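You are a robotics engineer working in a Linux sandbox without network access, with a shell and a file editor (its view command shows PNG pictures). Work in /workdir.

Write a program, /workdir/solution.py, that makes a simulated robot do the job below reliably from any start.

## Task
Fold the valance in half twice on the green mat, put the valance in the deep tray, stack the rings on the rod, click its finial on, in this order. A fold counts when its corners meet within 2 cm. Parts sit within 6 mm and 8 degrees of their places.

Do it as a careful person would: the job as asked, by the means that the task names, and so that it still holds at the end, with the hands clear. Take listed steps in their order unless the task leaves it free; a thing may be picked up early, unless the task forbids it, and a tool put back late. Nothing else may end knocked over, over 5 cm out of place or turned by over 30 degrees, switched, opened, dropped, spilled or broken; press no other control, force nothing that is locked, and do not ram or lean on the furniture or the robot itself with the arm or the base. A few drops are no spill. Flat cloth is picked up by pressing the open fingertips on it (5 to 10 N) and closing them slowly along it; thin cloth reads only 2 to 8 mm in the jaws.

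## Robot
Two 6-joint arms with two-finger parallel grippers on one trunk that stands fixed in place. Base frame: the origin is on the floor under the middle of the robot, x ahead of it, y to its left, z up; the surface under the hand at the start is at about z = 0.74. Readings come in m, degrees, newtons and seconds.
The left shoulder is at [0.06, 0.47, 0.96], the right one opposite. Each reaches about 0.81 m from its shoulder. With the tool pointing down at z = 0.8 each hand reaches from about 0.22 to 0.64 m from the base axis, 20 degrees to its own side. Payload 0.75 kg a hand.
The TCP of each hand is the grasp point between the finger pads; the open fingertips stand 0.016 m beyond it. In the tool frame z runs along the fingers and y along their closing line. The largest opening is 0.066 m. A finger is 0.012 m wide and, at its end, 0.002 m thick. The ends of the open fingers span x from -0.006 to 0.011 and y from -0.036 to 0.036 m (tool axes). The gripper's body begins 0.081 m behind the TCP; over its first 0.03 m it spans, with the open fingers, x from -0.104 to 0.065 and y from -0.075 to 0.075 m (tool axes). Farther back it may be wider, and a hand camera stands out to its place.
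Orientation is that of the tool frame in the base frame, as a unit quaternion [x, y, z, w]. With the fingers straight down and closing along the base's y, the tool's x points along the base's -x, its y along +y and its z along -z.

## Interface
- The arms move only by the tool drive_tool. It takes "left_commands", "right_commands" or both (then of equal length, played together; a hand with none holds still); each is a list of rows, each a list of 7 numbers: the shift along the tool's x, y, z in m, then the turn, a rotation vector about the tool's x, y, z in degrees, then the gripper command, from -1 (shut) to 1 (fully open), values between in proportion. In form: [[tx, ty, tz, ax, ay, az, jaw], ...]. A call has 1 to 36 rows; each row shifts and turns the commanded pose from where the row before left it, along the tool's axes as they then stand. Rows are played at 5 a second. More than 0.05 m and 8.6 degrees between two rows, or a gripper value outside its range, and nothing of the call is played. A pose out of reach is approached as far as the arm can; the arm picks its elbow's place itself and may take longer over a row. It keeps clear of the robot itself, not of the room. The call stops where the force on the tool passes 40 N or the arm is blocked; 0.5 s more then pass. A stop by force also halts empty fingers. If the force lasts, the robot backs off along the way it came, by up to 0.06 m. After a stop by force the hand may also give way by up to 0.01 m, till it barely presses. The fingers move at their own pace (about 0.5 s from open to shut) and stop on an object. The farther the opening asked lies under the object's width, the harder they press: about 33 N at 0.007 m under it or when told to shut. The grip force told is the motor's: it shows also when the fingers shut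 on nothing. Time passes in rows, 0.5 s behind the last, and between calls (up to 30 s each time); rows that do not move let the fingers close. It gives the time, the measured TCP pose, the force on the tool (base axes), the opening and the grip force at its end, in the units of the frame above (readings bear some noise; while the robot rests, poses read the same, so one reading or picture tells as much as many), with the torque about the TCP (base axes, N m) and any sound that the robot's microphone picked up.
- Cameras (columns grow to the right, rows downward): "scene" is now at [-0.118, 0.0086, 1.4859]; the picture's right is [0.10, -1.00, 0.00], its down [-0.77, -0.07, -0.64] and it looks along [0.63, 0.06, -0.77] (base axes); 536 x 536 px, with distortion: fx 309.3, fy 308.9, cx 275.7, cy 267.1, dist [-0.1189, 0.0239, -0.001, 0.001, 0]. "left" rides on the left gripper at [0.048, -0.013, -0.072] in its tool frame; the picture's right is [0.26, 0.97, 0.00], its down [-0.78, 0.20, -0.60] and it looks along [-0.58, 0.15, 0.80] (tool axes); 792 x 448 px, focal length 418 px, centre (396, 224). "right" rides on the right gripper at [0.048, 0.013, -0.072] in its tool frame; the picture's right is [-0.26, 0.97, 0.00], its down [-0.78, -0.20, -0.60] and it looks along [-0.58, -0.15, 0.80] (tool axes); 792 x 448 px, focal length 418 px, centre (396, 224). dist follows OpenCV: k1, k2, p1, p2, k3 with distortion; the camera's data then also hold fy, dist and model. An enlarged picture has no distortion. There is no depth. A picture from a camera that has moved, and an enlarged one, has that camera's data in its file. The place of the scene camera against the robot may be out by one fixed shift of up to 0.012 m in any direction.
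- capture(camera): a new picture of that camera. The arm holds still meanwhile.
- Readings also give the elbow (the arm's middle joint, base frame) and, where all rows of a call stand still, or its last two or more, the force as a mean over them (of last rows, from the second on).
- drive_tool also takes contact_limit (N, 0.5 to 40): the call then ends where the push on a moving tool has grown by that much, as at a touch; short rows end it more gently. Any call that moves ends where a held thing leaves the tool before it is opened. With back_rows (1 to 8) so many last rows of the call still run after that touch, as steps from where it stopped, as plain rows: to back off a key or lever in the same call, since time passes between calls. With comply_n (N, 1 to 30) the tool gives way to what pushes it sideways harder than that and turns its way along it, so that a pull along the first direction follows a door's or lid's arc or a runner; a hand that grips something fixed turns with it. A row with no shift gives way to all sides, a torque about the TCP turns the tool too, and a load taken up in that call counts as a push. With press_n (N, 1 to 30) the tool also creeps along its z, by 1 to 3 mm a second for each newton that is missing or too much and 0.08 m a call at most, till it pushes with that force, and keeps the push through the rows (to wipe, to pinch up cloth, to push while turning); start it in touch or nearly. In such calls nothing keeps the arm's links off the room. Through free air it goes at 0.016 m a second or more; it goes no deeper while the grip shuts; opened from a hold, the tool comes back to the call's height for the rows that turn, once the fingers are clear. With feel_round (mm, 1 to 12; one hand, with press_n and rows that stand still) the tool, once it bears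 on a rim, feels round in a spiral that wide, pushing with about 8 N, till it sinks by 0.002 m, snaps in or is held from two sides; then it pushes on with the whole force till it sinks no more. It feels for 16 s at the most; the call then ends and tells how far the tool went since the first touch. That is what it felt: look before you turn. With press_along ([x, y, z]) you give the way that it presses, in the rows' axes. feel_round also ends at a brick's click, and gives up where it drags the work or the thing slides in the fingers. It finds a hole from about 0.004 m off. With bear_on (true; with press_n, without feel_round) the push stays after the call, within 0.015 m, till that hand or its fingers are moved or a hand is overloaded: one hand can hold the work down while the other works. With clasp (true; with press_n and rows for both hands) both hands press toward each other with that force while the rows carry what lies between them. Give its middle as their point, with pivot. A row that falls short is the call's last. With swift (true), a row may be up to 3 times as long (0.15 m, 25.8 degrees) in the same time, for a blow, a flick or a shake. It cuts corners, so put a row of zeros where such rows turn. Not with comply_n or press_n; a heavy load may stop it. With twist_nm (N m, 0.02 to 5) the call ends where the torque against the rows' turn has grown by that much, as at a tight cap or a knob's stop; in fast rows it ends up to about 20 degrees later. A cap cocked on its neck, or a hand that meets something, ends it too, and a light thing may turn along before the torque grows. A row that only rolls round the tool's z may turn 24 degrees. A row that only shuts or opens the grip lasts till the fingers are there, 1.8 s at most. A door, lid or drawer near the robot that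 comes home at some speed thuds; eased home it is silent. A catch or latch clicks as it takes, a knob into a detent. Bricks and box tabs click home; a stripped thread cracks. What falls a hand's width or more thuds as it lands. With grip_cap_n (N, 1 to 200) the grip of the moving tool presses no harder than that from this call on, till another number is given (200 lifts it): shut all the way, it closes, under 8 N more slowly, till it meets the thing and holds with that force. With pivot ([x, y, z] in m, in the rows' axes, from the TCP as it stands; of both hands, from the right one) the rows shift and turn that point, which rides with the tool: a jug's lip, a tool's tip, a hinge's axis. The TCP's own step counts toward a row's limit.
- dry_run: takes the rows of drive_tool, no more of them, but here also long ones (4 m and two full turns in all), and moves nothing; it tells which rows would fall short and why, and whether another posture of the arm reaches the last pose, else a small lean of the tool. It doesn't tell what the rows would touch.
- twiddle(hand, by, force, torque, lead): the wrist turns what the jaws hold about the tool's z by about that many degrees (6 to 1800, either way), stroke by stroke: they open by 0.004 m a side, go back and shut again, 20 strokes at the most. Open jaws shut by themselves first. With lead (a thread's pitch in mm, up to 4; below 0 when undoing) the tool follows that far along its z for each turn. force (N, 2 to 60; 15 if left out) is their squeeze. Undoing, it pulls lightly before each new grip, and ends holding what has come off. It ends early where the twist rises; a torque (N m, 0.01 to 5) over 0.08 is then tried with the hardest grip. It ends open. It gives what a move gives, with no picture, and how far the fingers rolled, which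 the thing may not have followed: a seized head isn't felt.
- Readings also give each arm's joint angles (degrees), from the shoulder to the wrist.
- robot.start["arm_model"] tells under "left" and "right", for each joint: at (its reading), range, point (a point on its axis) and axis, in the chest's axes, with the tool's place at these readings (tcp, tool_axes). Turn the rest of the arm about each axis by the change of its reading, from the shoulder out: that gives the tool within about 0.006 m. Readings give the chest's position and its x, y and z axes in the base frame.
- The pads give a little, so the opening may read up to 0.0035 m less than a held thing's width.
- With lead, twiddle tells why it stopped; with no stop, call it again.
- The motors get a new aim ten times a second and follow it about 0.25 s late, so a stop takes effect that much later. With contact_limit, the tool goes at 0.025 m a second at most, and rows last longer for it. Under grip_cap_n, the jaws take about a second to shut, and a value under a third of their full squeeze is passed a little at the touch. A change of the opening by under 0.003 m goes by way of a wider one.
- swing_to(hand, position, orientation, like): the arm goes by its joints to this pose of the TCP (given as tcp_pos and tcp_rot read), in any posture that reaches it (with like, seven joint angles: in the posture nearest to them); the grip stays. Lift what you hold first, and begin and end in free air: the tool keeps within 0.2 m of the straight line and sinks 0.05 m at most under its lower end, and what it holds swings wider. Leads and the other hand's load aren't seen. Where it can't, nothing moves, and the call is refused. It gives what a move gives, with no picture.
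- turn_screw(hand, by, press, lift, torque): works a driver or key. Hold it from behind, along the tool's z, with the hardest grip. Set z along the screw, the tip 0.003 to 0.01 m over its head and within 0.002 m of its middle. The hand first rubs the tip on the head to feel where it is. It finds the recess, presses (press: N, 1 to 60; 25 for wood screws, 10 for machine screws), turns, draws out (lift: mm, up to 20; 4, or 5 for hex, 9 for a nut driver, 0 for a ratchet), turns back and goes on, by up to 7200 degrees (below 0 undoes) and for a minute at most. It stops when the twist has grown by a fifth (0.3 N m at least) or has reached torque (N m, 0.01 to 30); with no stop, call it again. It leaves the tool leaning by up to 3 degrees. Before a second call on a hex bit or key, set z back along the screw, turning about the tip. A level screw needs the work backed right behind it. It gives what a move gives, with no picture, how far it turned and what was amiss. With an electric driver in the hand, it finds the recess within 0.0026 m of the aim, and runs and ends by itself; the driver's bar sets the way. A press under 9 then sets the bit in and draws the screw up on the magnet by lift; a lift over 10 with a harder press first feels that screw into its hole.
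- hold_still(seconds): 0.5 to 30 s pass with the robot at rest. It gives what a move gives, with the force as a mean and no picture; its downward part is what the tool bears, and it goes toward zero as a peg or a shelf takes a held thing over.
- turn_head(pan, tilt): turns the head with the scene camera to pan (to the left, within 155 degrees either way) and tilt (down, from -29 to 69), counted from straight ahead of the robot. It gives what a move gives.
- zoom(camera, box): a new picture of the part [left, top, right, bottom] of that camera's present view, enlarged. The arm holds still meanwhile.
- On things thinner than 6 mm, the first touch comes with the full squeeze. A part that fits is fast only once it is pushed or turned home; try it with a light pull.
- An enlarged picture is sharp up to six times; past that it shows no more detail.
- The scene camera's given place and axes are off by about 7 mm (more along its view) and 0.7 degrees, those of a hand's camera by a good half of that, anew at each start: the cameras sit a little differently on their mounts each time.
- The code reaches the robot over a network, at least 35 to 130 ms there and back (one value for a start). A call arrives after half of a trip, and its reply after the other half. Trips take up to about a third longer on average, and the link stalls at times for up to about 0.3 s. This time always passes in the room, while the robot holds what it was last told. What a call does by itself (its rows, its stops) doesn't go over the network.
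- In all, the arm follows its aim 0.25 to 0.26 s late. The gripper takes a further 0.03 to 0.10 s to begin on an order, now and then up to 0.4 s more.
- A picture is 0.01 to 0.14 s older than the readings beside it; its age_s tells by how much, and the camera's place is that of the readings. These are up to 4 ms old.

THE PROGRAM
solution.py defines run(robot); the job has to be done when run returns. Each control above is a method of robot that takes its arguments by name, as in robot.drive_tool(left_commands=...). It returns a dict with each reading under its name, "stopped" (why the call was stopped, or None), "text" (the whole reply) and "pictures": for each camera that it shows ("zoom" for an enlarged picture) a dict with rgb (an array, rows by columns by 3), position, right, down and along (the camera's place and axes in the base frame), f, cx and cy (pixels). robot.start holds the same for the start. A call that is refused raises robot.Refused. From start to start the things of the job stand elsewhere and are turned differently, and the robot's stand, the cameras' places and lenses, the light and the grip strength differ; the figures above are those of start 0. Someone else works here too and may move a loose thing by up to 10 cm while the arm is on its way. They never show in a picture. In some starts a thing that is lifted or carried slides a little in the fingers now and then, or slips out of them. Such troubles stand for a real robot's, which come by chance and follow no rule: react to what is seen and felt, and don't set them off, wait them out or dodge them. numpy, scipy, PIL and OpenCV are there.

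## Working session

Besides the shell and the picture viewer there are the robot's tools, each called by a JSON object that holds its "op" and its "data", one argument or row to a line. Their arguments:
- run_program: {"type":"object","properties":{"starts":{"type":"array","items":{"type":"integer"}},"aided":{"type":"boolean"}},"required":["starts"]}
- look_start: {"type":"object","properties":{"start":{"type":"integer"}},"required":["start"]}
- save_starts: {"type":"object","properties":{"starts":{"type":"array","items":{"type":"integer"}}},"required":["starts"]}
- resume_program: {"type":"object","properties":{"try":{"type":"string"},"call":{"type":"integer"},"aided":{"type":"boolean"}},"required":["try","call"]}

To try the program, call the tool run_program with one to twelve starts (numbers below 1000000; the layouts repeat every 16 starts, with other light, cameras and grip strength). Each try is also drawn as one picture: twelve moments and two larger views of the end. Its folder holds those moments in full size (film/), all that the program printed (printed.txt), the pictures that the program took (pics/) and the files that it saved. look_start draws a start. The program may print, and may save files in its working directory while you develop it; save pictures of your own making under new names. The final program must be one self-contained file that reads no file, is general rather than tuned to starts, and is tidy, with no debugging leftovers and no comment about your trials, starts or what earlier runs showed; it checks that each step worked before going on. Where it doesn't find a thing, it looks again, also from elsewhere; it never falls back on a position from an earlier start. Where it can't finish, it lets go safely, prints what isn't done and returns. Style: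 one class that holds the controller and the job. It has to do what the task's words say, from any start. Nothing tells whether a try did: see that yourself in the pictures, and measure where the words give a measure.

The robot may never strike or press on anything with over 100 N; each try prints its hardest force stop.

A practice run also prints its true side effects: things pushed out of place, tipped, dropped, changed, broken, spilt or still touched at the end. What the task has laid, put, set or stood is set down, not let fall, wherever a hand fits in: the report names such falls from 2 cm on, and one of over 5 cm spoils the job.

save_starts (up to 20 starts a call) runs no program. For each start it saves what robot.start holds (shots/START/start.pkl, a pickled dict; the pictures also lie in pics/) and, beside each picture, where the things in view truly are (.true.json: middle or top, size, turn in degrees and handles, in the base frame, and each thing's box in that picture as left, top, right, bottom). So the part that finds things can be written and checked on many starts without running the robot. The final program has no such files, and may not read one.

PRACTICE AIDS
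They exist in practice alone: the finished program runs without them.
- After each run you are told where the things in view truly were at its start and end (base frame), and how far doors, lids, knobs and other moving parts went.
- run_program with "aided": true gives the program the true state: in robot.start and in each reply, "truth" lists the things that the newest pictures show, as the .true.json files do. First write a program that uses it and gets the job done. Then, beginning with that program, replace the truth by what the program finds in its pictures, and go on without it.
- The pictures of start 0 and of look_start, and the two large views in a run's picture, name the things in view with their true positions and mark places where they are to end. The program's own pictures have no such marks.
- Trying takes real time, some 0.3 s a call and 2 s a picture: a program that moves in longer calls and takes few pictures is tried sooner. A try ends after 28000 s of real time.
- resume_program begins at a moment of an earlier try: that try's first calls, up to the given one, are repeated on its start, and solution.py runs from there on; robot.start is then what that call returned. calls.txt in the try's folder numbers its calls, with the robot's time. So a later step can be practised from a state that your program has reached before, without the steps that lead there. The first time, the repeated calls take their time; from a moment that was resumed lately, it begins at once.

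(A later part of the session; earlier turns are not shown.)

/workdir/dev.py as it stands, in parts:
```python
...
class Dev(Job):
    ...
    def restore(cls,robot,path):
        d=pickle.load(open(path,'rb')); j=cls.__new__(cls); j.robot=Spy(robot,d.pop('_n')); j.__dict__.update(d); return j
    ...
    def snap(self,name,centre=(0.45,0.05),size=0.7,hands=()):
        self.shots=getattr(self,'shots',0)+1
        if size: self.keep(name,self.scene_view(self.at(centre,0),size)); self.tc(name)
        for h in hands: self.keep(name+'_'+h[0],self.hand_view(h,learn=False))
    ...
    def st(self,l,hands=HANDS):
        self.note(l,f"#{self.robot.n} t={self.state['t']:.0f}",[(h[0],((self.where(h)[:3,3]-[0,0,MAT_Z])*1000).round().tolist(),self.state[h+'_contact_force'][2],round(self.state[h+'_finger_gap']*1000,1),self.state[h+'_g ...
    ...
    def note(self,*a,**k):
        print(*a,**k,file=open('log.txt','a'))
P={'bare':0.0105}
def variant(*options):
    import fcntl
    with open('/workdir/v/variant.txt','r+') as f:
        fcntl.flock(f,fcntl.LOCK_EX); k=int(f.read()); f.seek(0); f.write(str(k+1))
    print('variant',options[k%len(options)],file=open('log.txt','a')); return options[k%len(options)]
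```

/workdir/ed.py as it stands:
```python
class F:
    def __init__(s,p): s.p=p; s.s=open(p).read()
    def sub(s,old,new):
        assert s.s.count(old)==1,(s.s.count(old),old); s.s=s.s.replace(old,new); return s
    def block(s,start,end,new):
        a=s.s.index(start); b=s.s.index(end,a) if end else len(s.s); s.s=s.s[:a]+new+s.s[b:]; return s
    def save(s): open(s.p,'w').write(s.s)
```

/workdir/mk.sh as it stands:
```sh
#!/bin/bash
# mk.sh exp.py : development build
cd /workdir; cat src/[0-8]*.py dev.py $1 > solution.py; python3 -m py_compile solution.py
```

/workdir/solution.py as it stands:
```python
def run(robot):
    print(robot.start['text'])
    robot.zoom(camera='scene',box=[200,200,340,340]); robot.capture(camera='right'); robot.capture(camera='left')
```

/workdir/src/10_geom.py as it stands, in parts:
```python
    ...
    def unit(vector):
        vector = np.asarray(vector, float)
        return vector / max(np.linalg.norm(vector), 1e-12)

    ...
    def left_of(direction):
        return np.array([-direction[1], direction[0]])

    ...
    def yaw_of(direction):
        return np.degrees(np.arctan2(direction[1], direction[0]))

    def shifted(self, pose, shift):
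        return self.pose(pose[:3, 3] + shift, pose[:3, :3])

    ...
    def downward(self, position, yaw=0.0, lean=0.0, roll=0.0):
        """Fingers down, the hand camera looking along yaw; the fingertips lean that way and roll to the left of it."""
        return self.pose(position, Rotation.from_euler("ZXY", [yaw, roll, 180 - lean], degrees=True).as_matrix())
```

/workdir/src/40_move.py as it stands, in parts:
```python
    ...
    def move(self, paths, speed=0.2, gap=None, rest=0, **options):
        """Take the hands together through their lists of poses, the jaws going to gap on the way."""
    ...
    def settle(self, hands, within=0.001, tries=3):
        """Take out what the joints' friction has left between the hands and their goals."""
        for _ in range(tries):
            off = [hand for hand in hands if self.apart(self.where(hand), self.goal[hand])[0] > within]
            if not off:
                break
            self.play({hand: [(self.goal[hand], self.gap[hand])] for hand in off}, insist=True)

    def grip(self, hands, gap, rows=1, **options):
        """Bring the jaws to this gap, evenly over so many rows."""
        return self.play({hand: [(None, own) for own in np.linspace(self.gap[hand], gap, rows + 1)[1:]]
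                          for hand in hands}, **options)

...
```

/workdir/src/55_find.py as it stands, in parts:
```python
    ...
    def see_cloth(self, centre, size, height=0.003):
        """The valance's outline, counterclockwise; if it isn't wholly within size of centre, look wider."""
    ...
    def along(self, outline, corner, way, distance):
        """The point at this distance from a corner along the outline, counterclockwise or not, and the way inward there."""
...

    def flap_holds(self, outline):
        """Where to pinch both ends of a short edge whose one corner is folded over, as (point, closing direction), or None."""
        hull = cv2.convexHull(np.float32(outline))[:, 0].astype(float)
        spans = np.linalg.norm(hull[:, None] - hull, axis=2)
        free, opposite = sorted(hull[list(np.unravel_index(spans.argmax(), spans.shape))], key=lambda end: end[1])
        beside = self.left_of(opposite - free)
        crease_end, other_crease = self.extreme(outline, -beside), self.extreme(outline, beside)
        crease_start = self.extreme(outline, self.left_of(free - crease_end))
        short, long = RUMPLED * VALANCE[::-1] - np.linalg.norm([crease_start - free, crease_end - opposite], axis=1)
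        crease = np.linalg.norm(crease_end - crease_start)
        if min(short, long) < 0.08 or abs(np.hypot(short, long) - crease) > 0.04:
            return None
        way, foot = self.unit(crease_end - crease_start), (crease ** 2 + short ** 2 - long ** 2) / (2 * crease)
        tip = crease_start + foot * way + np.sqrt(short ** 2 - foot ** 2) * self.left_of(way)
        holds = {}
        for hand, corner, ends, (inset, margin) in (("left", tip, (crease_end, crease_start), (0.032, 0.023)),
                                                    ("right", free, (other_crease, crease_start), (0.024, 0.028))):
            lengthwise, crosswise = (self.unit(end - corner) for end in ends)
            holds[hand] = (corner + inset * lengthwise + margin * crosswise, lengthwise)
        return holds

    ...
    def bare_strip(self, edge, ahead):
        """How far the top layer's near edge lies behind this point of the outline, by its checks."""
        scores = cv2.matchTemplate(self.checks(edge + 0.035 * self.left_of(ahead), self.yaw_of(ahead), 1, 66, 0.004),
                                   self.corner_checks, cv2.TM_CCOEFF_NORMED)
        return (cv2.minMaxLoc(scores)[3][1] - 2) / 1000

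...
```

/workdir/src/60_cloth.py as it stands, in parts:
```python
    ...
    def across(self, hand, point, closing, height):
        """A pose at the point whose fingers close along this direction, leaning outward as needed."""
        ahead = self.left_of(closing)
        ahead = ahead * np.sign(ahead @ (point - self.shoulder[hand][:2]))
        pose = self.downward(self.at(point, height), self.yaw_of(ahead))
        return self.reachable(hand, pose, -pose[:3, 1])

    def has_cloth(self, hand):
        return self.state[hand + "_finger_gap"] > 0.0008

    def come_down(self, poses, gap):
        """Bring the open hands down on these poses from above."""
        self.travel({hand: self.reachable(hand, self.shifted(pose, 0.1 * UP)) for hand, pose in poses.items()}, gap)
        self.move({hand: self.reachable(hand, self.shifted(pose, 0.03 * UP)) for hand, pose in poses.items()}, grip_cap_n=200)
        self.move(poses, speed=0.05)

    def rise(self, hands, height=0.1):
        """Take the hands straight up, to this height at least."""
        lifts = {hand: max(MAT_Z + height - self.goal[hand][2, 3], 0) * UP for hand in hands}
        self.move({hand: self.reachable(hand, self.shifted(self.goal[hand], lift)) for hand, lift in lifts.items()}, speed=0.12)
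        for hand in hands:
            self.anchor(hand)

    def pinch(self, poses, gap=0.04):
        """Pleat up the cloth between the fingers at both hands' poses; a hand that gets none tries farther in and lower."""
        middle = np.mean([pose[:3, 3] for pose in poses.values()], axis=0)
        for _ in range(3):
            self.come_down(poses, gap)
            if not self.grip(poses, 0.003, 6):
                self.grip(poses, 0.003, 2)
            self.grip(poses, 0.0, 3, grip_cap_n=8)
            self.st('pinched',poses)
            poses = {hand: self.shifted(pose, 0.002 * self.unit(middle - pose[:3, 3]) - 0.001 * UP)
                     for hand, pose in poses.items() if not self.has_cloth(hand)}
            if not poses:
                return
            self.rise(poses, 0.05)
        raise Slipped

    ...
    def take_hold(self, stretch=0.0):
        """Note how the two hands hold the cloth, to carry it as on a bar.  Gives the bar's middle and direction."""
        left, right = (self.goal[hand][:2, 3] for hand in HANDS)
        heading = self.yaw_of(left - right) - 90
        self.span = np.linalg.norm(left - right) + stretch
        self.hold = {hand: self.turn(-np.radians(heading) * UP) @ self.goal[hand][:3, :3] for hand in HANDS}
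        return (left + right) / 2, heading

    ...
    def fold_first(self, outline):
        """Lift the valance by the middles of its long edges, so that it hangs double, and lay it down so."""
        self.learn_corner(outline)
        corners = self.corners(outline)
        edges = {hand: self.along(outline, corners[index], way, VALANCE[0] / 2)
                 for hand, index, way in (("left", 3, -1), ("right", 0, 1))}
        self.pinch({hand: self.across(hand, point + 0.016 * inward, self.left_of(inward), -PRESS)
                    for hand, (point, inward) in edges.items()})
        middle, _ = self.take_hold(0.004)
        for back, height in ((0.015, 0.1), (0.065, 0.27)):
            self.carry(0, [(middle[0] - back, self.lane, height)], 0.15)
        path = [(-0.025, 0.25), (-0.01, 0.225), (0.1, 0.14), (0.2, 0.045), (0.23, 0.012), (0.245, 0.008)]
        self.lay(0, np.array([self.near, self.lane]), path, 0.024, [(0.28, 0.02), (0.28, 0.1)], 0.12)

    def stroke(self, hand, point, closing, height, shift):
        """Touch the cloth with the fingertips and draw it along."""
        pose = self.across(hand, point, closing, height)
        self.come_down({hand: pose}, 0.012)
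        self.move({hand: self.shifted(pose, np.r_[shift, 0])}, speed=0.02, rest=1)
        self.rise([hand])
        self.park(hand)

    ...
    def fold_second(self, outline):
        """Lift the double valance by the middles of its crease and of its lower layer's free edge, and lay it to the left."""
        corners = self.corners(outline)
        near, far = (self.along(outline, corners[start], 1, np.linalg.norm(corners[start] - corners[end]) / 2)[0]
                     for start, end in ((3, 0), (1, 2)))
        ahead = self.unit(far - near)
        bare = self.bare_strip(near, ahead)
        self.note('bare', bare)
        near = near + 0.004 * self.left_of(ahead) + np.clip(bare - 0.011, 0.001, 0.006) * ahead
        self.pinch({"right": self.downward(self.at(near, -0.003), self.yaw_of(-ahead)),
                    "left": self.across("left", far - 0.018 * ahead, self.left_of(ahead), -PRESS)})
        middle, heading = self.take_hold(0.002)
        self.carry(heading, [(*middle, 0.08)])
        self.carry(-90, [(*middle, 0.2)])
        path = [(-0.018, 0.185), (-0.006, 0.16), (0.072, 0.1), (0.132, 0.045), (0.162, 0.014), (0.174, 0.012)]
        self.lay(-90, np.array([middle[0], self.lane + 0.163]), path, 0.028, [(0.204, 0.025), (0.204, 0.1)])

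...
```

View /workdir/v/t.png

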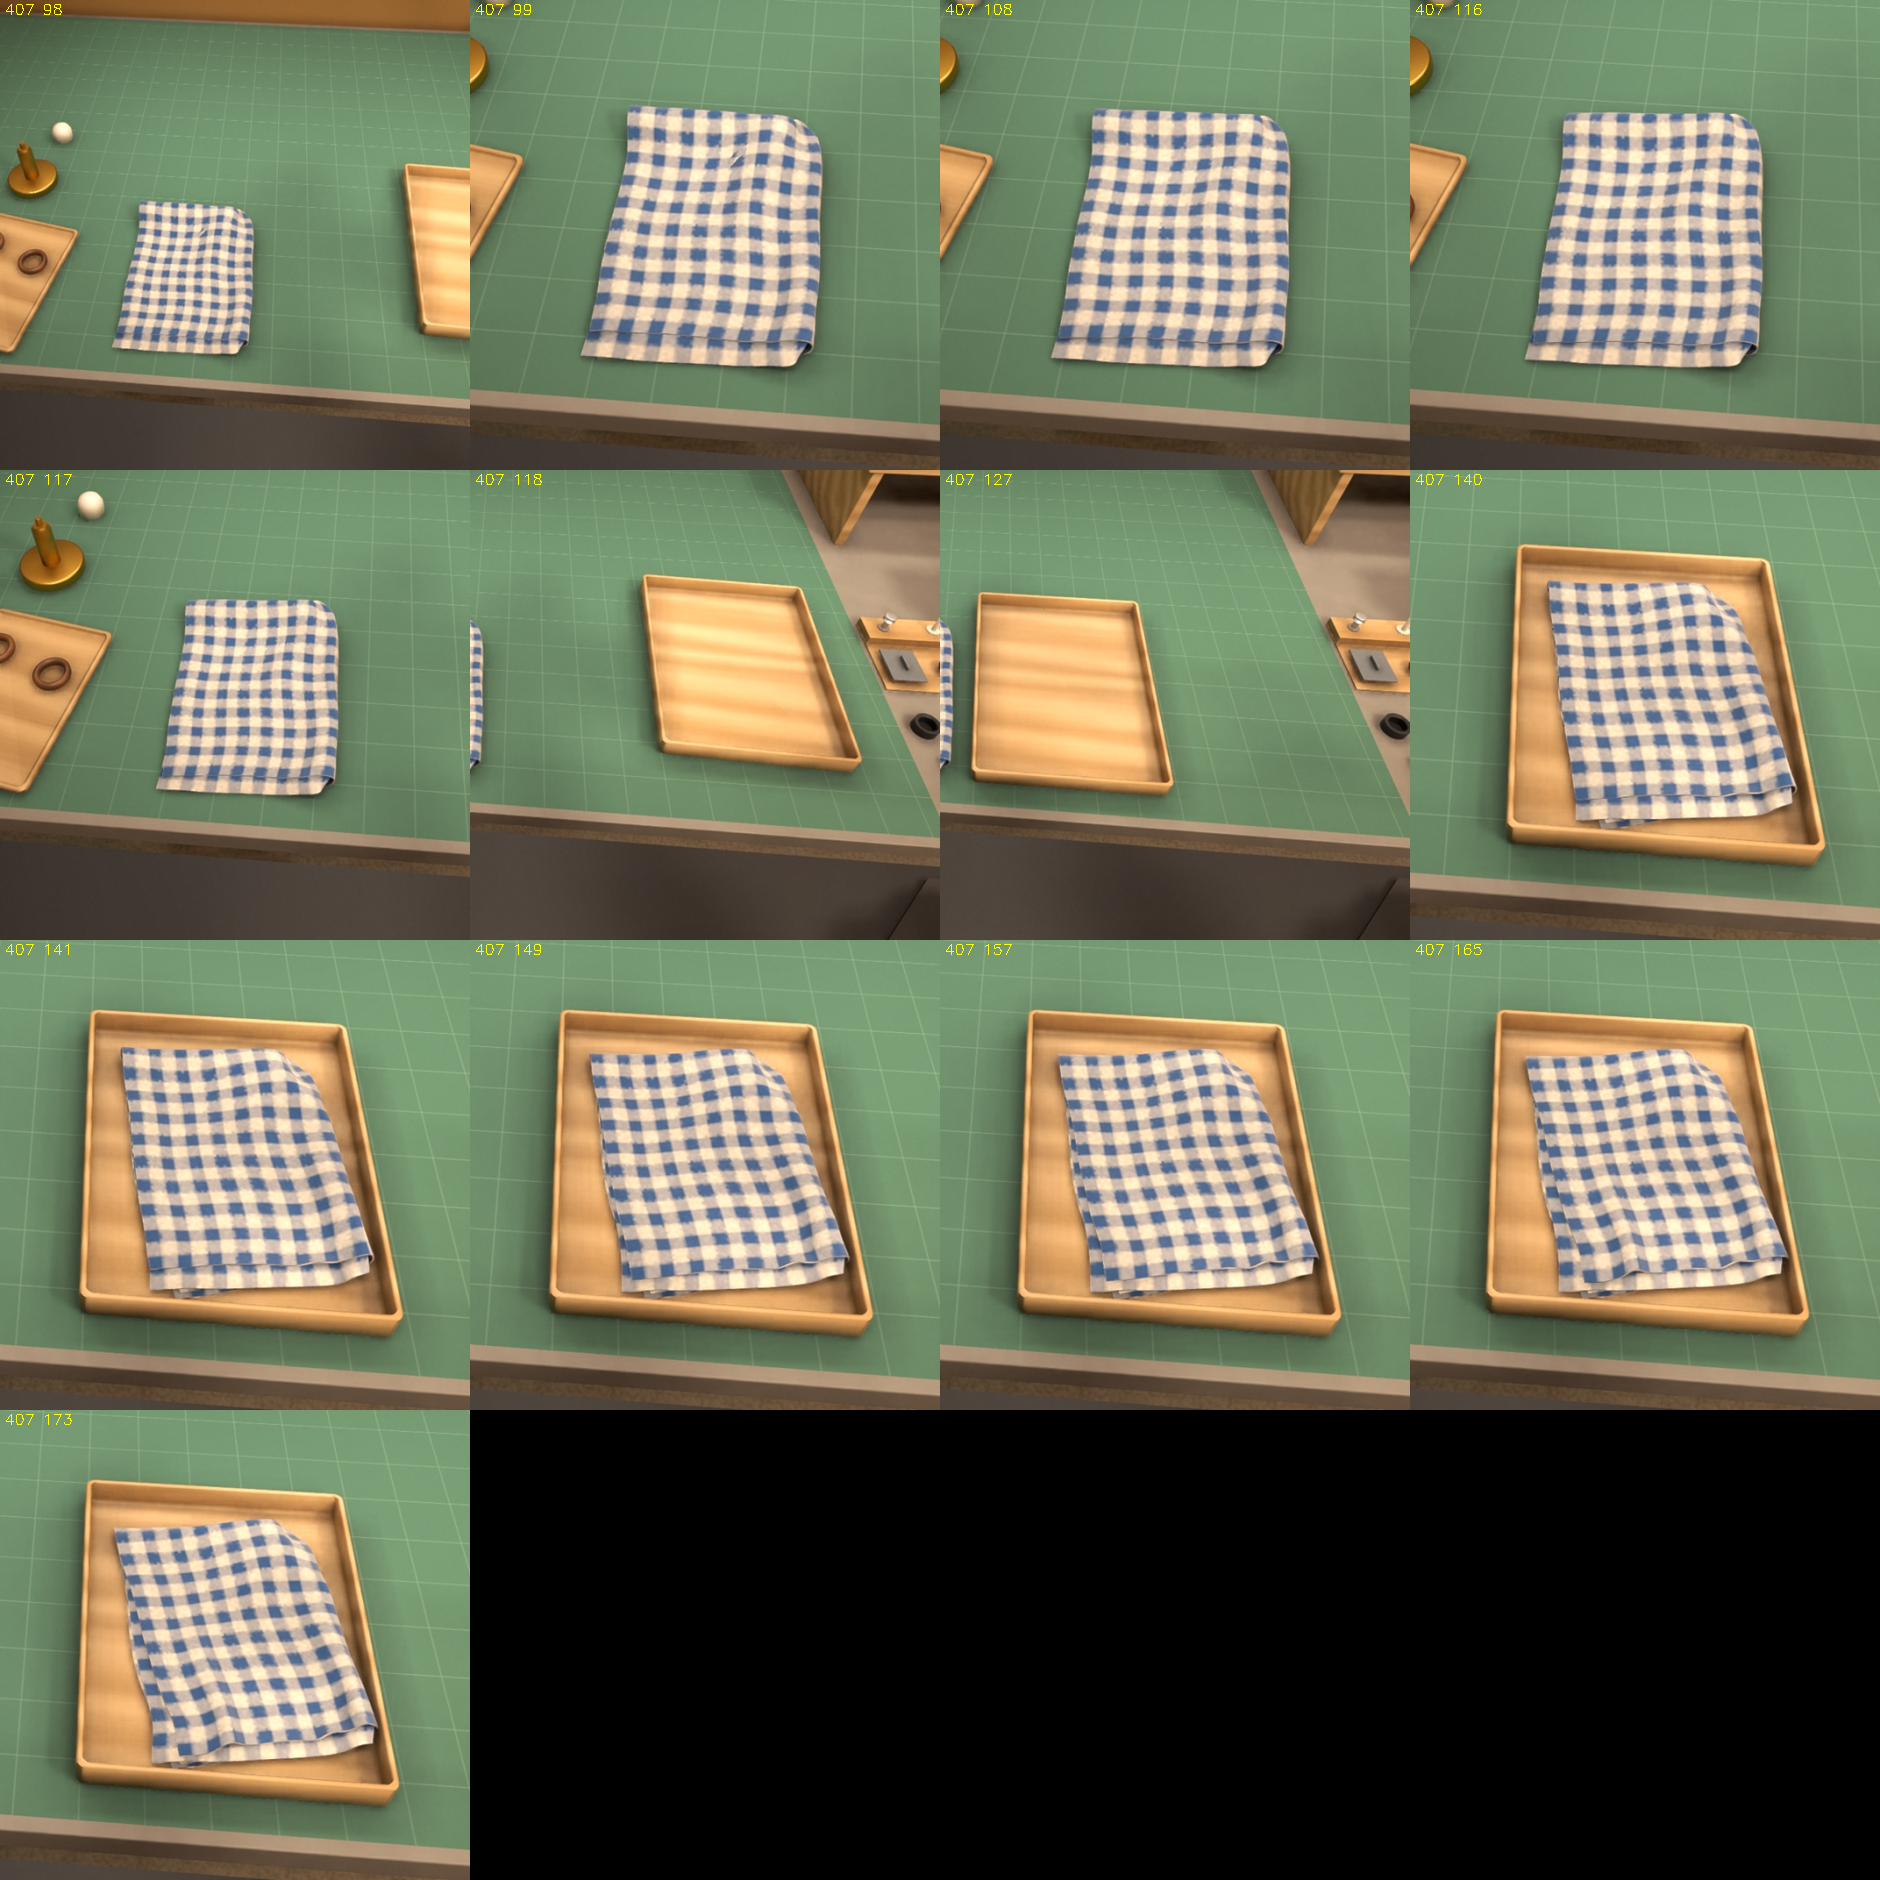

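```bash
cd /workdir && cat > st2.py <<'E'
"""corner offsets (B,C,D less A; x,y in mm) at: fold 1 first/last, fold 2 first/last, tray first/last"""
import glob,sys,re,ast,numpy as np
rows=[]
for run in sum((sorted(glob.glob(f'/workdir/runs/{a}*'),key=lambda r:int(r.split('start')[-1])) for a in sys.argv[1:]),[]):
    S={}
    for l in open(run+'/log.txt'):
        m=re.match(r'TRUTH (\w+) (\[\[.*\]\]) top (\S+) open (\S+) gaps (.*)',l)
        if m: S.setdefault(m[1],[]).append(np.array(ast.literal_eval(m[2]))[:,:2])
    r=[]
    for k in('f1','f2','in'):
        for i in(0,-1):
            if k not in S: r+=[np.nan]*(4 if k=='f1' else 6); continue
            c=S[k][i]; r+=[*(c[1]-c[0]),*(c[3]-c[2])] if k=='f1' else list((c[1:]-c[0]).ravel())
    rows.append((run.split('/')[-1].replace('start',''),r))
def show(n,r):
    f=lambda v:'   .' if np.isnan(v) else f'{v:4.0f}'
    print(f'{n:8}',' |'.join(''.join(map(f,r[a:b])) for a,b in((0,4),(4,8),(8,14),(14,20),(20,26),(26,32))))
print('         f1 B-A D-C       | dressed          | f2 B C D less A          | dressed                  | tray                     | dressed')
for n,r in rows: show(n,r)
R=np.array([r for _,r in rows],float); show('median',np.nanmedian(R,0)); show('mad',1.48*np.nanmedian(np.abs(R-np.nanmedian(R,0)),0))
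E
python3 st2.py 070 075
```

```text
         f1 B-A D-C       | dressed          | f2 B C D less A          | dressed                  | tray                     | dressed
070_2       7  16  -8 -13 |  11  10  -6  -9 |   .   .   .   .   .   . |   .   .   .   .   .   . |   .   .   .   .   .   . |   .   .   .   .   .   .
070_5       3  13 -12 -15 |   5   6   2  -9 |   9   1   6   9  19   4 |   9   1   4   7   7  -1 |   9   1  12  10  13 -11 |   8   1  11  10   6  -3
070_8       2  14   0 -17 |   5   8   4  -9 |   6   1   4   9  15   5 |   6   1   3   9   5   2 |   7   2  14  14  13  -2 |  10  10  17  28  16  19
070_12      2  15  -3 -17 |   6   7   3  -8 |   7   4   3  11  17   8 |   7   4   3  12   7   5 |   5  -1   1   7  11   4 |   5  -1   1   7   7   2
070_22      7  10 -10 -16 |  11   3   5  -6 |   7   0   1  10  14   4 |   6  -1   0  10   6   2 |   7  -1  10   9  12 -13 |   7   0  10  10   8   0
070_23      2  14  -1 -16 |   5   9   2  -9 |   8   5   4  13  18   9 |   8   5   4  14   7   7 |   7   1   7  10  17   6 |   5   1   6  10   6   1
070_26      2  10   1 -15 |   5   4   6  -8 |   6   5   3  14  16   9 |   6   5   3  14   5   7 |   6   8   9  20  14   7 |   5   8   9  20   9  10
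070_27      2  12  -3 -17 |   4   6   1 -10 |   8   7   6  15  19  10 |   8   6   5  14   6   8 |   6   0   6  10  11   7 |   6   0   5   9   6   4
070_29      3  11  -1 -16 |   6   4   4  -8 |   5   0   3  13  19   9 |   5   0  -2  11   9   7 |   5   0  10  13  19   2 |   4   0   8  13   9   3
070_30      4  11  -2 -15 |   6   7   1 -10 |   9   0   4  15  17  11 |  10   0   5  15   7   7 |   9   0   6   8   8  -7 |   9   0   6   8   6  -3
075_304     3  12   0 -16 |   6   5   5  -8 |   7   3   1  11  14   7 |   7   3   1  11  14   7 |   9   1   4   8  16   3 |   9   1   4   8  10   0
075_305     3  15  -1 -19 |   7   8   6 -10 |   3  -6  -1   0  10 -11 |   3  -6  -1   1   8  -9 |   4  -4   2   4   9 -12 |   3  -3   2   6   7  -7
075_306     4  12  -2 -16 |   8   5   3 -10 |   .   .   .   .   .   . |   .   .   .   .   .   . |   .   .   .   .   .   . |   .   .   .   .   .   .
075_307     3  20  -2 -20 |  11   6   8  -9 |  12   5   5   8   9   7 |  12   5   5   8   9   7 |  10   0   6   7  11   3 |  10   0   6   7  11   3
075_308    21  10 -14 -14 |  21   8 -23 -12 |   .   .   .   .   .   . |   .   .   .   .   .   . |   .   .   .   .   .   . |   .   .   .   .   .   .
075_309     2  11  -1 -15 |   5   3   5  -7 |   4   0   6   3  16  -1 |   3  -1   3   2   9  -3 |   5  -2   9   4   9 -14 |   5  -2   8   4  10  -6
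075_310     2  13   0 -15 |   6   7   4 -10 |   3   0  -3   4   9   1 |   3   0  -3   4   9   1 |   7   0   8   7  11 -13 |   7   0   8   7  10  -8
075_311     1  13  -2 -17 |   5   7   3 -10 |   8  -1   6   7  18   4 |   7   0   6   8   9   0 |   8  -1  10   8  12 -13 |   7   0  11   8  13  -5
075_312     2  12  -2 -15 |   6   5   4  -9 |   5  -2   4  10  14   6 |   5  -2   3  10  11   4 |   6  -1   7   8  11  -3 |   6  -1   7   8  11  -3
075_313     2  10  -2 -12 |   4   6   1  -8 |   4  -3   7   6  12  -5 |   3  -2   6   6  10  -4 |   3  -9   7   3   7 -14 |   3  -8   7   3   7  -9
075_314     3  12   1 -15 |   9   1   8  -5 |   6   3   0   9  12   5 |   6   3   0   9  12   5 |   8   2   7   8  12  -9 |   7   1   6   7  10  -5
075_315     0  15  -1 -18 |   6   4   5  -8 |   9   6   1  13  15   9 |   9   6   0  14  12  10 |  10   0   4   5  12  -5 |   9   1   4   6   8  -5
median      2  12  -2 -16 |   6   6   4  -9 |   7   1   4  10  15   6 |   6   1   3  10   9   5 |   7   0   7   8  12  -5 |   7   0   7   8   9  -3
mad         1   2   1   1 |   1   2   2   1 |   3   3   3   4   4   4 |   3   3   3   4   3   4 |   3   1   3   3   1  12 |   3   1   3   3   3   6
```

```bash
cd /workdir && grep CHECK runs/082_start4*/log.txt | grep dressed1; cat > e55.py <<'E'
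def run(robot):
    import glob
    j=Dev.restore(robot,variant(*[f'/workdir/runs/082_start{s}/ck_dressed1.pkl' for s in (411,402,407)]))
    o=j.see_cloth((0.4,j.lane),0.5)
    corners = j.corners(o)
    near, far = (j.along(o, corners[start], 1, np.linalg.norm(corners[start] - corners[end]) / 2)[0] for start, end in ((3, 0), (1, 2)))
    ahead = j.unit(far - near); j.note('bare',j.bare_strip(near,ahead),near*1000)
    for inset in (-0.007,-0.005,-0.003,-0.001,0.001):
        p={"right": j.downward(j.at(near+0.004*j.left_of(ahead)+inset*ahead, -0.003), j.yaw_of(-ahead))}
        j.come_down(p,0.04); j.snap(f'i{inset*1000:.0f}',size=0,hands=['right'])
        if not j.grip(p, 0.003, 6): j.grip(p, 0.003, 2)
        j.grip(p, 0.0, 3, grip_cap_n=8); j.st(f'inset {inset}',p)
        if j.has_cloth('right'): break
        j.rise(p,0.05)
    j.snap('got',size=0,hands=['right'])
    j.move({'right':j.shifted(j.goal['right'],0.06*UP)}); j.snap('up',(0.3,0.03),0.3,hands=['right']); j.st('up',p)
E
echo -n 0 > v/variant.txt; ./mk.sh e55.py
```

```text
runs/082_start402/log.txt:CHECKPOINT dressed1 call 68 t 108.1
runs/082_start407/log.txt:CHECKPOINT dressed1 call 58 t 86.6
runs/082_start411/log.txt:CHECKPOINT dressed1 call 79 t 126.7
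```

{"op": "resume_program", "data": {
  "try": "082_start411",
  "call": 79,
  "aided": true
}}

```text
start 411: the program ran to its end; ended at 176 s after 32 calls; force stops 0; side effects: cafe curtain is still touched; picture: runs/084_start411/film.png
truly, at the start (base frame, m): valance middle [0.434, 0.011, 0.746], its own corners [[0.379, -0.011, 0.742], [0.331, -0.235, 0.745], [0.425, 0.037, 0.754], [0.553, 0.255, 0.742]], 60% lying open; green mat top [0.612, 0.019, 0.74], turned -90.0 degrees; order tray top [0.428, -0.372, 0.745], turned -94.0 degrees; curtain ring rod middle [0.569, 0.324, 0.785], turned 2.0 degrees; curtain ring middle [0.308, 0.503, 0.745], turned 86.0 degrees; curtain ring middle [0.259, 0.285, 0.75], turned -83.0 degrees; curtain ring middle [0.252, 0.367, 0.75], turned 97.0 degrees; curtain ring middle [0.482, 0.349, 0.745], turned 53.0 degrees; curtain ring middle [0.546, 0.498, 0.745], turned -42.0 degrees; ball finial middle [0.325, 0.295, 0.76], turned -115.0 degrees; curtain ring tray middle [0.324, 0.329, 0.744], turned -83.0 degrees; deep tray middle [0.428, -0.372, 0.755], turned -94.0 degrees
truly, at the end (base frame, m): valance middle [0.377, 0.042, 0.747], its own corners [[0.222, -0.086, 0.742], [0.245, -0.093, 0.741], [0.278, 0.211, 0.741], [0.278, 0.202, 0.744]], 48% lying open; green mat top [0.612, 0.019, 0.74], turned -90.0 degrees; curtain ring rod middle [0.569, 0.324, 0.785], turned 2.0 degrees; curtain ring middle [0.308, 0.503, 0.745], turned 86.0 degrees; curtain ring middle [0.259, 0.285, 0.75], turned -83.0 degrees; curtain ring middle [0.252, 0.367, 0.75], turned 97.0 degrees; curtain ring middle [0.482, 0.349, 0.745], turned 53.0 degrees; curtain ring middle [0.546, 0.498, 0.745],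 turned -42.0 degrees; ball finial middle [0.325, 0.295, 0.76], turned -115.0 degrees; curtain ring tray middle [0.324, 0.329, 0.744], turned -83.0 degrees; deep tray middle [0.428, -0.372, 0.755], turned -94.0 degrees
```

{"op": "resume_program", "data": {
  "try": "082_start402",
  "call": 68,
  "aided": true
}}

```text
start 402: the program ran to its end; ended at 132 s after 18 calls; force stops 0; side effects: cafe curtain is still touched; picture: runs/085_start402/film.png
truly, at the start (base frame, m): valance middle [0.434, 0.011, 0.746], its own corners [[0.379, -0.011, 0.742], [0.331, -0.235, 0.745], [0.425, 0.037, 0.754], [0.553, 0.255, 0.742]], 60% lying open; green mat top [0.612, 0.019, 0.74], turned -90.0 degrees; order tray top [0.403, -0.368, 0.745], turned -88.0 degrees; curtain ring rod middle [0.515, 0.31, 0.785], turned -90.0 degrees; curtain ring middle [0.315, 0.296, 0.75], turned 159.0 degrees; curtain ring middle [0.362, 0.483, 0.745], turned -103.0 degrees; curtain ring middle [0.489, 0.514, 0.745], turned -98.0 degrees; curtain ring middle [0.4, 0.371, 0.75], turned 6.0 degrees; curtain ring middle [0.565, 0.398, 0.745], turned 35.0 degrees; ball finial middle [0.257, 0.357, 0.76], turned 80.0 degrees; curtain ring tray middle [0.333, 0.324, 0.744], turned -88.0 degrees; deep tray middle [0.403, -0.368, 0.755], turned -88.0 degrees
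truly, at the end (base frame, m): valance middle [0.378, 0.036, 0.75], its own corners [[0.25, -0.118, 0.743], [0.254, -0.104, 0.741], [0.258, 0.192, 0.741], [0.26, 0.182, 0.745]], 47% lying open; green mat top [0.612, 0.019, 0.74], turned -90.0 degrees; curtain ring rod middle [0.576, 0.322, 0.785], turned -84.0 degrees; curtain ring middle [0.315, 0.296, 0.75], turned 159.0 degrees; curtain ring middle [0.362, 0.483, 0.745], turned -103.0 degrees; curtain ring middle [0.489, 0.514, 0.745], turned -98.0 degrees; curtain ring middle [0.4, 0.371, 0.75], turned 6.0 degrees; curtain ring middle [0.565, 0.398, 0.745], turned 35.0 degrees; ball finial middle [0.257, 0.357, 0.76], turned 80.0 degrees; curtain ring tray middle [0.333, 0.324, 0.744], turned -88.0 degrees; deep tray middle [0.403, -0.368, 0.755], turned -88.0 degrees
```

```bash
cd /workdir && grep -h "^bare\|^inset\|^up\|TRUTH up" runs/08[45]*/log.txt; python3 - <<'E'
import cv2,glob,numpy as np
rows=[]
for r in sorted(glob.glob('/workdir/runs/08[45]*')):
    ims=[cv2.resize(cv2.imread(f)[40:300,200:620],(378,234)) for f in sorted(glob.glob(r+'/s*_r.png'))][-5:]
    rows.append(np.hstack(ims+[ims[0]*0]*(5-len(ims))))
cv2.imwrite('/workdir/v/t.png',np.vstack(rows))
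E
```

```text
bare 0.01 [264.6  39.4]
inset -0.007 #86 t=143 [('r', [260.0, 45.0, -1.0], 6.3, 0.0, 17.4)]
inset -0.005 #93 t=151 [('r', [262.0, 47.0, 1.0], 3.8, 0.0, 17.8)]
inset -0.003 #100 t=160 [('r', [264.0, 46.0, 1.0], 5.6, 0.0, 18.0)]
inset -0.001 #107 t=174 [('r', [265.0, 45.0, 1.0], 4.8, 2.0, 7.8)]
TRUTH up [[223, -78, 2], [246, -85, 1], [279, 219, 1], [279, 210, 4]] top 0.809 open 0.48 gaps [24, 9, 302, 293, 306, 297]
up #111 t=176 [('r', [264.0, 44.0, 58.0], -0.8, 2.0, 7.4)]
bare 0.013 [263.5  31.5]
inset -0.007 #75 t=120 [('r', [258.0, 39.0, -1.0], 3.7, 0.0, 26.0)]
inset -0.005 #82 t=130 [('r', [261.0, 38.0, 0.0], 3.8, 2.3, 8.9)]
TRUTH up [[246, -121, 3], [250, -108, 1], [253, 190, 1], [255, 180, 5]] top 0.811 open 0.47 gaps [14, 11, 311, 301, 298, 288]
up #86 t=131 [('r', [259.0, 37.0, 56.0], -1.7, 2.3, 8.7)]
```

View /workdir/v/t.png

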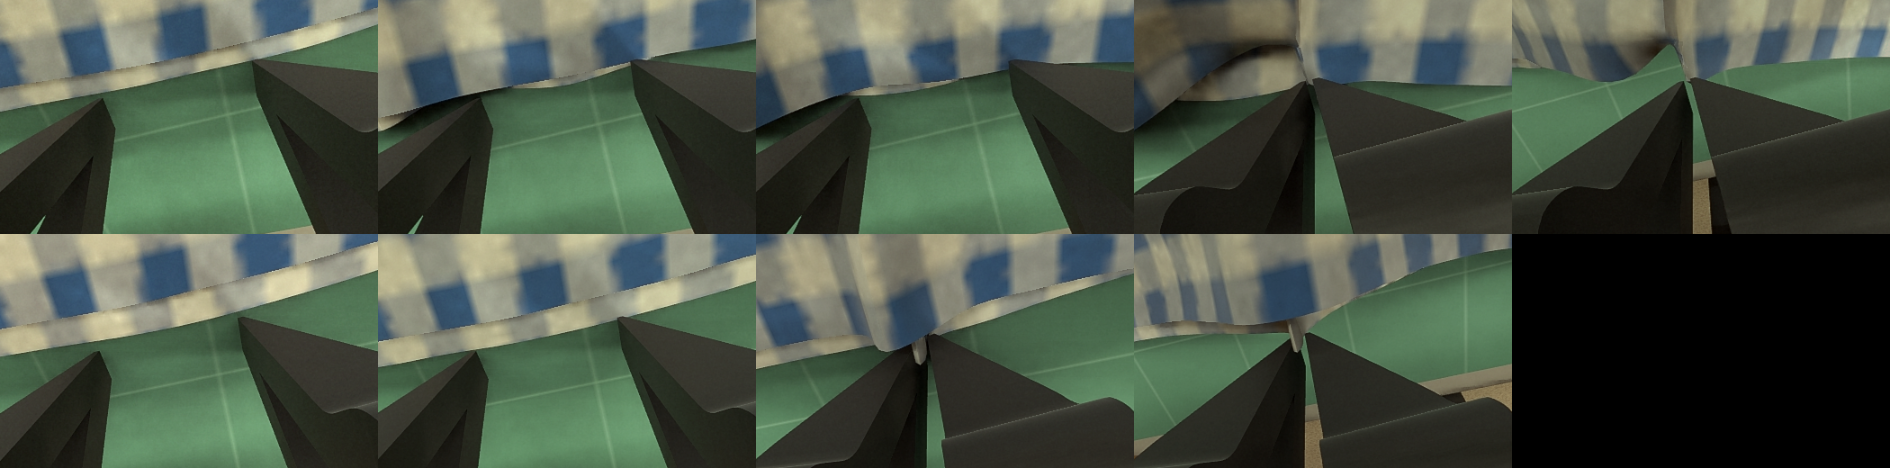

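```bash
cd /workdir && python3 - <<'E'
from ed import F
f=F('src/60_cloth.py')
f.sub('''    def pinch(self, poses, gap=0.04):''','''    def pinch(self, poses, gap=0.04, tries=3):''')
f.sub('''        for _ in range(3):
            self.come_down(poses, gap)
''','''        for _ in range(tries):
            self.come_down(poses, gap)
''')
f.block('''        corners = self.corners(outline)
        near, far = (self.along''','''        middle, heading = self.take_hold(0.002)''','''        near, inward, far = self.middles(outline)
        bare, ahead = self.bare_strip(near, inward), self.unit(far - near)
        self.note('bare', bare)
        near = near + P['side'] * self.left_of(inward) + (bare - 0.0135) / 2 * inward
        self.pinch({"right": self.downward(self.at(near, -0.003), self.yaw_of(-inward))}, tries=1)
        self.pinch({"left": self.across("left", far - 0.018 * ahead, self.left_of(ahead), -PRESS)})
''')
f.save()
f=F('src/55_find.py')
f.sub('''    def flap_holds(self''','''    def middles(self, outline):
        """The middle of the near edge, the way inward there, and the middle of the far edge."""
        corners = self.corners(outline)
        (near, inward), (far, _) = (self.along(outline, corners[start], 1, np.linalg.norm(corners[start] - corners[end]) / 2)
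                                    for start, end in ((3, 0), (1, 2)))
        return near, inward, far

    def flap_holds(self''').save()
F('dev.py').sub("P={'bare':0.0105}","P={'side':0.004}").save()
E
cat > e56.py <<'E'
def run(robot):
    s,v=variant((411,{'side':0.004}),(411,{'side':0.008}),(411,{'widen':0.025}),(411,{'widen':0.12}))
    P.update(v)
    j=Dev.restore(robot,f'/workdir/runs/082_start{s}/ck_dressed1.pkl')
    see=lambda:j.see_cloth((0.4,j.lane),0.5)
    o=see()
    if 'widen' in v:
        for k in range(2):
            near,inward,far=j.middles(o); j.note('bare',j.bare_strip(near,inward),inward*100)
            j.stroke('left',near+(v['widen']+0.01)*inward,j.left_of(inward),TOUCH[1],0.008*inward); o=see()
    j.fold_second(o); see()
E
echo -n 0 > v/variant.txt; ./mk.sh e56.py
```

```text
(no output)
```

{"op": "resume_program", "data": {
  "try": "082_start411",
  "call": 79,
  "aided": true
}}

```text
start 411: the program ran to its end; ended at 167 s after 19 calls; force stops 0; side effects: none; picture: runs/086_start411/film.png
truly, at the start (base frame, m): valance middle [0.434, 0.011, 0.746], its own corners [[0.379, -0.011, 0.742], [0.331, -0.235, 0.745], [0.425, 0.037, 0.754], [0.553, 0.255, 0.742]], 60% lying open; green mat top [0.612, 0.019, 0.74], turned -90.0 degrees; order tray top [0.428, -0.372, 0.745], turned -94.0 degrees; curtain ring rod middle [0.569, 0.324, 0.785], turned 2.0 degrees; curtain ring middle [0.308, 0.503, 0.745], turned 86.0 degrees; curtain ring middle [0.259, 0.285, 0.75], turned -83.0 degrees; curtain ring middle [0.252, 0.367, 0.75], turned 97.0 degrees; curtain ring middle [0.482, 0.349, 0.745], turned 53.0 degrees; curtain ring middle [0.546, 0.498, 0.745], turned -42.0 degrees; ball finial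 middle [0.325, 0.295, 0.76], turned -115.0 degrees; curtain ring tray middle [0.324, 0.329, 0.744], turned -83.0 degrees; deep tray middle [0.428, -0.372, 0.755], turned -94.0 degrees
truly, at the end (base frame, m): valance middle [0.386, 0.089, 0.746], its own corners [[0.266, 0.17, 0.741], [0.276, 0.173, 0.743], [0.271, 0.181, 0.745], [0.279, 0.174, 0.748]], 26% lying open; green mat top [0.612, 0.019, 0.74], turned -90.0 degrees; order tray top [0.428, -0.372, 0.745], turned -94.0 degrees; curtain ring rod middle [0.569, 0.324, 0.785], turned 2.0 degrees; curtain ring middle [0.308, 0.503, 0.745], turned 86.0 degrees; curtain ring middle [0.259, 0.285, 0.75], turned -83.0 degrees; curtain ring middle [0.252, 0.367, 0.75], turned 97.0 degrees; curtain ring middle [0.482, 0.349, 0.745], turned 53.0 degrees; curtain ring middle [0.546, 0.498, 0.745], turned -42.0 degrees; ball finial middle [0.325, 0.295, 0.76], turned -115.0 degrees; curtain ring tray middle [0.324, 0.329, 0.744], turned -83.0 degrees; deep tray middle [0.428, -0.372, 0.755], turned -94.0 degrees; bobbin case middle [0.35, -0.62, 0.747], turned -90.0 degrees; hem guide middle [0.275, -0.664, 0.748], turned -90.0 degrees; bobbin cover middle [0.445, -0.625, 0.758], turned -90.0 degrees; wound bobbin middle [0.35, -0.69, 0.746], turned -90.0 degrees
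```

{"op": "resume_program", "data": {
  "try": "082_start411",
  "call": 79,
  "aided": true
}}

```text
start 411: the program ran to its end; ended at 169 s after 19 calls; force stops 0; side effects: none; picture: runs/087_start411/film.png
truly, at the start (base frame, m): valance middle [0.434, 0.011, 0.746], its own corners [[0.379, -0.011, 0.742], [0.331, -0.235, 0.745], [0.425, 0.037, 0.754], [0.553, 0.255, 0.742]], 60% lying open; green mat top [0.612, 0.019, 0.74], turned -90.0 degrees; order tray top [0.428, -0.372, 0.745], turned -94.0 degrees; curtain ring rod middle [0.569, 0.324, 0.785], turned 2.0 degrees; curtain ring middle [0.308, 0.503, 0.745], turned 86.0 degrees; curtain ring middle [0.259, 0.285, 0.75], turned -83.0 degrees; curtain ring middle [0.252, 0.367, 0.75], turned 97.0 degrees; curtain ring middle [0.482, 0.349, 0.745], turned 53.0 degrees; curtain ring middle [0.546, 0.498, 0.745], turned -42.0 degrees; ball finial middle [0.325, 0.295, 0.76], turned -115.0 degrees; curtain ring tray middle [0.324, 0.329, 0.744], turned -83.0 degrees; deep tray middle [0.428, -0.372, 0.755], turned -94.0 degrees
truly, at the end (base frame, m): valance middle [0.385, 0.093, 0.745], its own corners [[0.27, 0.18, 0.741], [0.274, 0.174, 0.744], [0.268, 0.177, 0.745], [0.271, 0.166, 0.748]], 26% lying open; green mat top [0.612, 0.019, 0.74], turned -90.0 degrees; order tray top [0.428, -0.372, 0.745], turned -94.0 degrees; curtain ring rod middle [0.569, 0.324, 0.785], turned 2.0 degrees; curtain ring middle [0.308, 0.503, 0.745], turned 86.0 degrees; curtain ring middle [0.259, 0.285, 0.75], turned -83.0 degrees; curtain ring middle [0.252, 0.367, 0.75], turned 97.0 degrees; curtain ring middle [0.482, 0.349, 0.745], turned 53.0 degrees; curtain ring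 middle [0.546, 0.498, 0.745], turned -42.0 degrees; ball finial middle [0.325, 0.295, 0.76], turned -115.0 degrees; curtain ring tray middle [0.324, 0.329, 0.744], turned -83.0 degrees; deep tray middle [0.428, -0.372, 0.755], turned -94.0 degrees; bobbin case middle [0.35, -0.62, 0.747], turned -90.0 degrees; hem guide middle [0.275, -0.664, 0.748], turned -90.0 degrees; bobbin cover middle [0.445, -0.625, 0.758], turned -90.0 degrees; wound bobbin middle [0.35, -0.69, 0.746], turned -90.0 degrees
```

{"op": "resume_program", "data": {
  "try": "082_start411",
  "call": 79,
  "aided": true
}}

```text
start 411: the program ran to its end; ended at 191 s after 35 calls; force stops 0; side effects: none; picture: runs/088_start411/film.png
truly, at the start (base frame, m): valance middle [0.434, 0.011, 0.746], its own corners [[0.379, -0.011, 0.742], [0.331, -0.235, 0.745], [0.425, 0.037, 0.754], [0.553, 0.255, 0.742]], 60% lying open; green mat top [0.612, 0.019, 0.74], turned -90.0 degrees; order tray top [0.428, -0.372, 0.745], turned -94.0 degrees; curtain ring rod middle [0.569, 0.324, 0.785], turned 2.0 degrees; curtain ring middle [0.308, 0.503, 0.745], turned 86.0 degrees; curtain ring middle [0.259, 0.285, 0.75], turned -83.0 degrees; curtain ring middle [0.252, 0.367, 0.75], turned 97.0 degrees; curtain ring middle [0.482, 0.349, 0.745], turned 53.0 degrees; curtain ring middle [0.546, 0.498, 0.745], turned -42.0 degrees; ball finial middle [0.325, 0.295, 0.76], turned -115.0 degrees; curtain ring tray middle [0.324, 0.329, 0.744], turned -83.0 degrees; deep tray middle [0.428, -0.372, 0.755], turned -94.0 degrees
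truly, at the end (base frame, m): valance middle [0.388, 0.089, 0.745], its own corners [[0.264, 0.16, 0.741], [0.273, 0.169, 0.743], [0.276, 0.185, 0.742], [0.281, 0.175, 0.747]], 27% lying open; green mat top [0.612, 0.019, 0.74], turned -90.0 degrees; order tray top [0.428, -0.372, 0.745], turned -94.0 degrees; curtain ring rod middle [0.569, 0.324, 0.785], turned 2.0 degrees; curtain ring middle [0.308, 0.503, 0.745], turned 86.0 degrees; curtain ring middle [0.259, 0.285, 0.75], turned -83.0 degrees; curtain ring middle [0.252, 0.367, 0.75], turned 97.0 degrees; curtain ring middle [0.482, 0.349, 0.745], turned 53.0 degrees; curtain ring middle [0.546, 0.498, 0.745], turned -42.0 degrees; ball finial middle [0.325, 0.295, 0.76], turned -115.0 degrees; curtain ring tray middle [0.324, 0.329, 0.744], turned -83.0 degrees; deep tray middle [0.428, -0.372, 0.755], turned -94.0 degrees; bobbin case middle [0.35, -0.62, 0.747], turned -90.0 degrees; hem guide middle [0.275, -0.664, 0.748], turned -90.0 degrees; bobbin cover middle [0.445, -0.625, 0.758], turned -90.0 degrees; wound bobbin middle [0.35, -0.69, 0.746], turned -90.0 degrees
```

{"op": "resume_program", "data": {
  "try": "082_start411",
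  "call": 79,
  "aided": true
}}

```text
start 411: the program ran to its end; ended at 193 s after 33 calls; force stops 0; side effects: none; picture: runs/089_start411/film.png
truly, at the start (base frame, m): valance middle [0.434, 0.011, 0.746], its own corners [[0.379, -0.011, 0.742], [0.331, -0.235, 0.745], [0.425, 0.037, 0.754], [0.553, 0.255, 0.742]], 60% lying open; green mat top [0.612, 0.019, 0.74], turned -90.0 degrees; order tray top [0.428, -0.372, 0.745], turned -94.0 degrees; curtain ring rod middle [0.569, 0.324, 0.785], turned 2.0 degrees; curtain ring middle [0.308, 0.503, 0.745], turned 86.0 degrees; curtain ring middle [0.259, 0.285, 0.75], turned -83.0 degrees; curtain ring middle [0.252, 0.367, 0.75], turned 97.0 degrees; curtain ring middle [0.482, 0.349, 0.745], turned 53.0 degrees; curtain ring middle [0.546, 0.498, 0.745], turned -42.0 degrees; ball finial middle [0.325, 0.295, 0.76], turned -115.0 degrees; curtain ring tray middle [0.324, 0.329, 0.744], turned -83.0 degrees; deep tray middle [0.428, -0.372, 0.755], turned -94.0 degrees
truly, at the end (base frame, m): valance middle [0.387, 0.094, 0.744], its own corners [[0.265, 0.176, 0.741], [0.273, 0.175, 0.743], [0.271, 0.182, 0.744], [0.278, 0.17, 0.748]], 26% lying open; green mat top [0.612, 0.019, 0.74], turned -90.0 degrees; order tray top [0.428, -0.372, 0.745], turned -94.0 degrees; curtain ring rod middle [0.569, 0.324, 0.785], turned 2.0 degrees; curtain ring middle [0.308, 0.503, 0.745], turned 86.0 degrees; curtain ring middle [0.259, 0.285, 0.75], turned -83.0 degrees; curtain ring middle [0.252, 0.367, 0.75], turned 97.0 degrees; curtain ring middle [0.482, 0.349, 0.745], turned 53.0 degrees; curtain ring middle [0.546, 0.498, 0.745], turned -42.0 degrees; ball finial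 middle [0.325, 0.295, 0.76], turned -115.0 degrees; curtain ring tray middle [0.324, 0.329, 0.744], turned -83.0 degrees; deep tray middle [0.428, -0.372, 0.755], turned -94.0 degrees; bobbin case middle [0.35, -0.62, 0.747], turned -90.0 degrees; hem guide middle [0.275, -0.664, 0.748], turned -90.0 degrees; bobbin cover middle [0.445, -0.625, 0.758], turned -90.0 degrees; wound bobbin middle [0.35, -0.69, 0.746], turned -90.0 degrees
```

```bash
cd /workdir && grep -h "^variant\|^bare\|^pinched\|TRUTH" runs/08[6-9]*/log.txt | cut -c1-150
```

```text
variant (411, {'side': 0.004})
TRUTH f1 [[264, -140, 2], [272, -135, 1], [281, 220, 1], [280, 211, 4]] top 0.756 open 0.51 gaps [9, 10, 360, 351, 355, 346]
bare 0.01
pinched #85 t=139 [('r', [265.0, 47.0, 1.0], 7.5, 2.6, 8.2)]
pinched #90 t=148 [('l', [491.0, 33.0, 4.0], 3.0, 9.7, 8.3)]
TRUTH f2 [[267, 178, 1], [277, 181, 3], [272, 189, 5], [280, 182, 8]] top 0.766 open 0.26 gaps [11, 11, 13, 15, 10, 6]
variant (411, {'side': 0.008})
TRUTH f1 [[264, -140, 2], [272, -135, 1], [281, 220, 1], [280, 211, 4]] top 0.756 open 0.51 gaps [9, 10, 360, 351, 355, 346]
bare 0.01
pinched #85 t=139 [('r', [266.0, 52.0, 1.0], 5.5, 2.0, 8.2)]
pinched #90 t=149 [('l', [492.0, 33.0, 3.0], 3.4, 4.6, 6.7)]
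TRUTH f2 [[271, 188, 1], [275, 182, 4], [269, 185, 5], [272, 174, 8]] top 0.765 open 0.26 gaps [8, 12, 5, 16, 7, 9]
variant (411, {'widen': 0.025})
TRUTH f1 [[264, -140, 2], [272, -135, 1], [281, 220, 1], [280, 211, 4]] top 0.756 open 0.51 gaps [9, 10, 360, 351, 355, 346]
bare 0.01 [100.   -2.6]
TRUTH f1 [[264, -140, 2], [272, -135, 1], [281, 220, 1], [279, 209, 4]] top 0.756 open 0.51 gaps [9, 12, 360, 349, 355, 344]
bare 0.011 [100.   -2.8]
TRUTH f1 [[264, -140, 2], [272, -135, 1], [281, 220, 1], [279, 209, 4]] top 0.756 open 0.51 gaps [9, 12, 360, 349, 355, 344]
bare 0.012
pinched #99 t=160 [('r', [266.0, 47.0, 1.0], 6.3, 2.0, 8.0)]
pinched #105 t=171 [('l', [491.0, 32.0, 5.0], 1.5, 3.1, 8.7)]
TRUTH f2 [[265, 168, 1], [274, 177, 3], [277, 193, 2], [282, 183, 7]] top 0.768 open 0.27 gaps [13, 12, 28, 23, 16, 11]
variant (411, {'widen': 0.12})
TRUTH f1 [[264, -140, 2], [272, -135, 1], [281, 220, 1], [280, 211, 4]] top 0.756 open 0.51 gaps [9, 10, 360, 351, 355, 346]
bare 0.01 [100.   -2.6]
TRUTH f1 [[264, -140, 2], [272, -135, 1], [281, 220, 1], [281, 207, 4]] top 0.755 open 0.5 gaps [9, 13, 360, 347, 355, 342]
bare 0.011 [100.  -3.]
TRUTH f1 [[264, -140, 2], [272, -135, 1], [281, 220, 1], [281, 207, 4]] top 0.755 open 0.5 gaps [9, 13, 360, 347, 355, 342]
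bare 0.011
pinched #99 t=160 [('r', [265.0, 48.0, 1.0], 7.2, 2.5, 8.0)]
pinched #104 t=170 [('l', [493.0, 33.0, 3.0], 5.1, 2.3, 6.9)]
TRUTH f2 [[266, 184, 1], [274, 183, 3], [272, 190, 4], [279, 178, 8]] top 0.762 open 0.26 gaps [8, 14, 9, 16, 7, 9]
```

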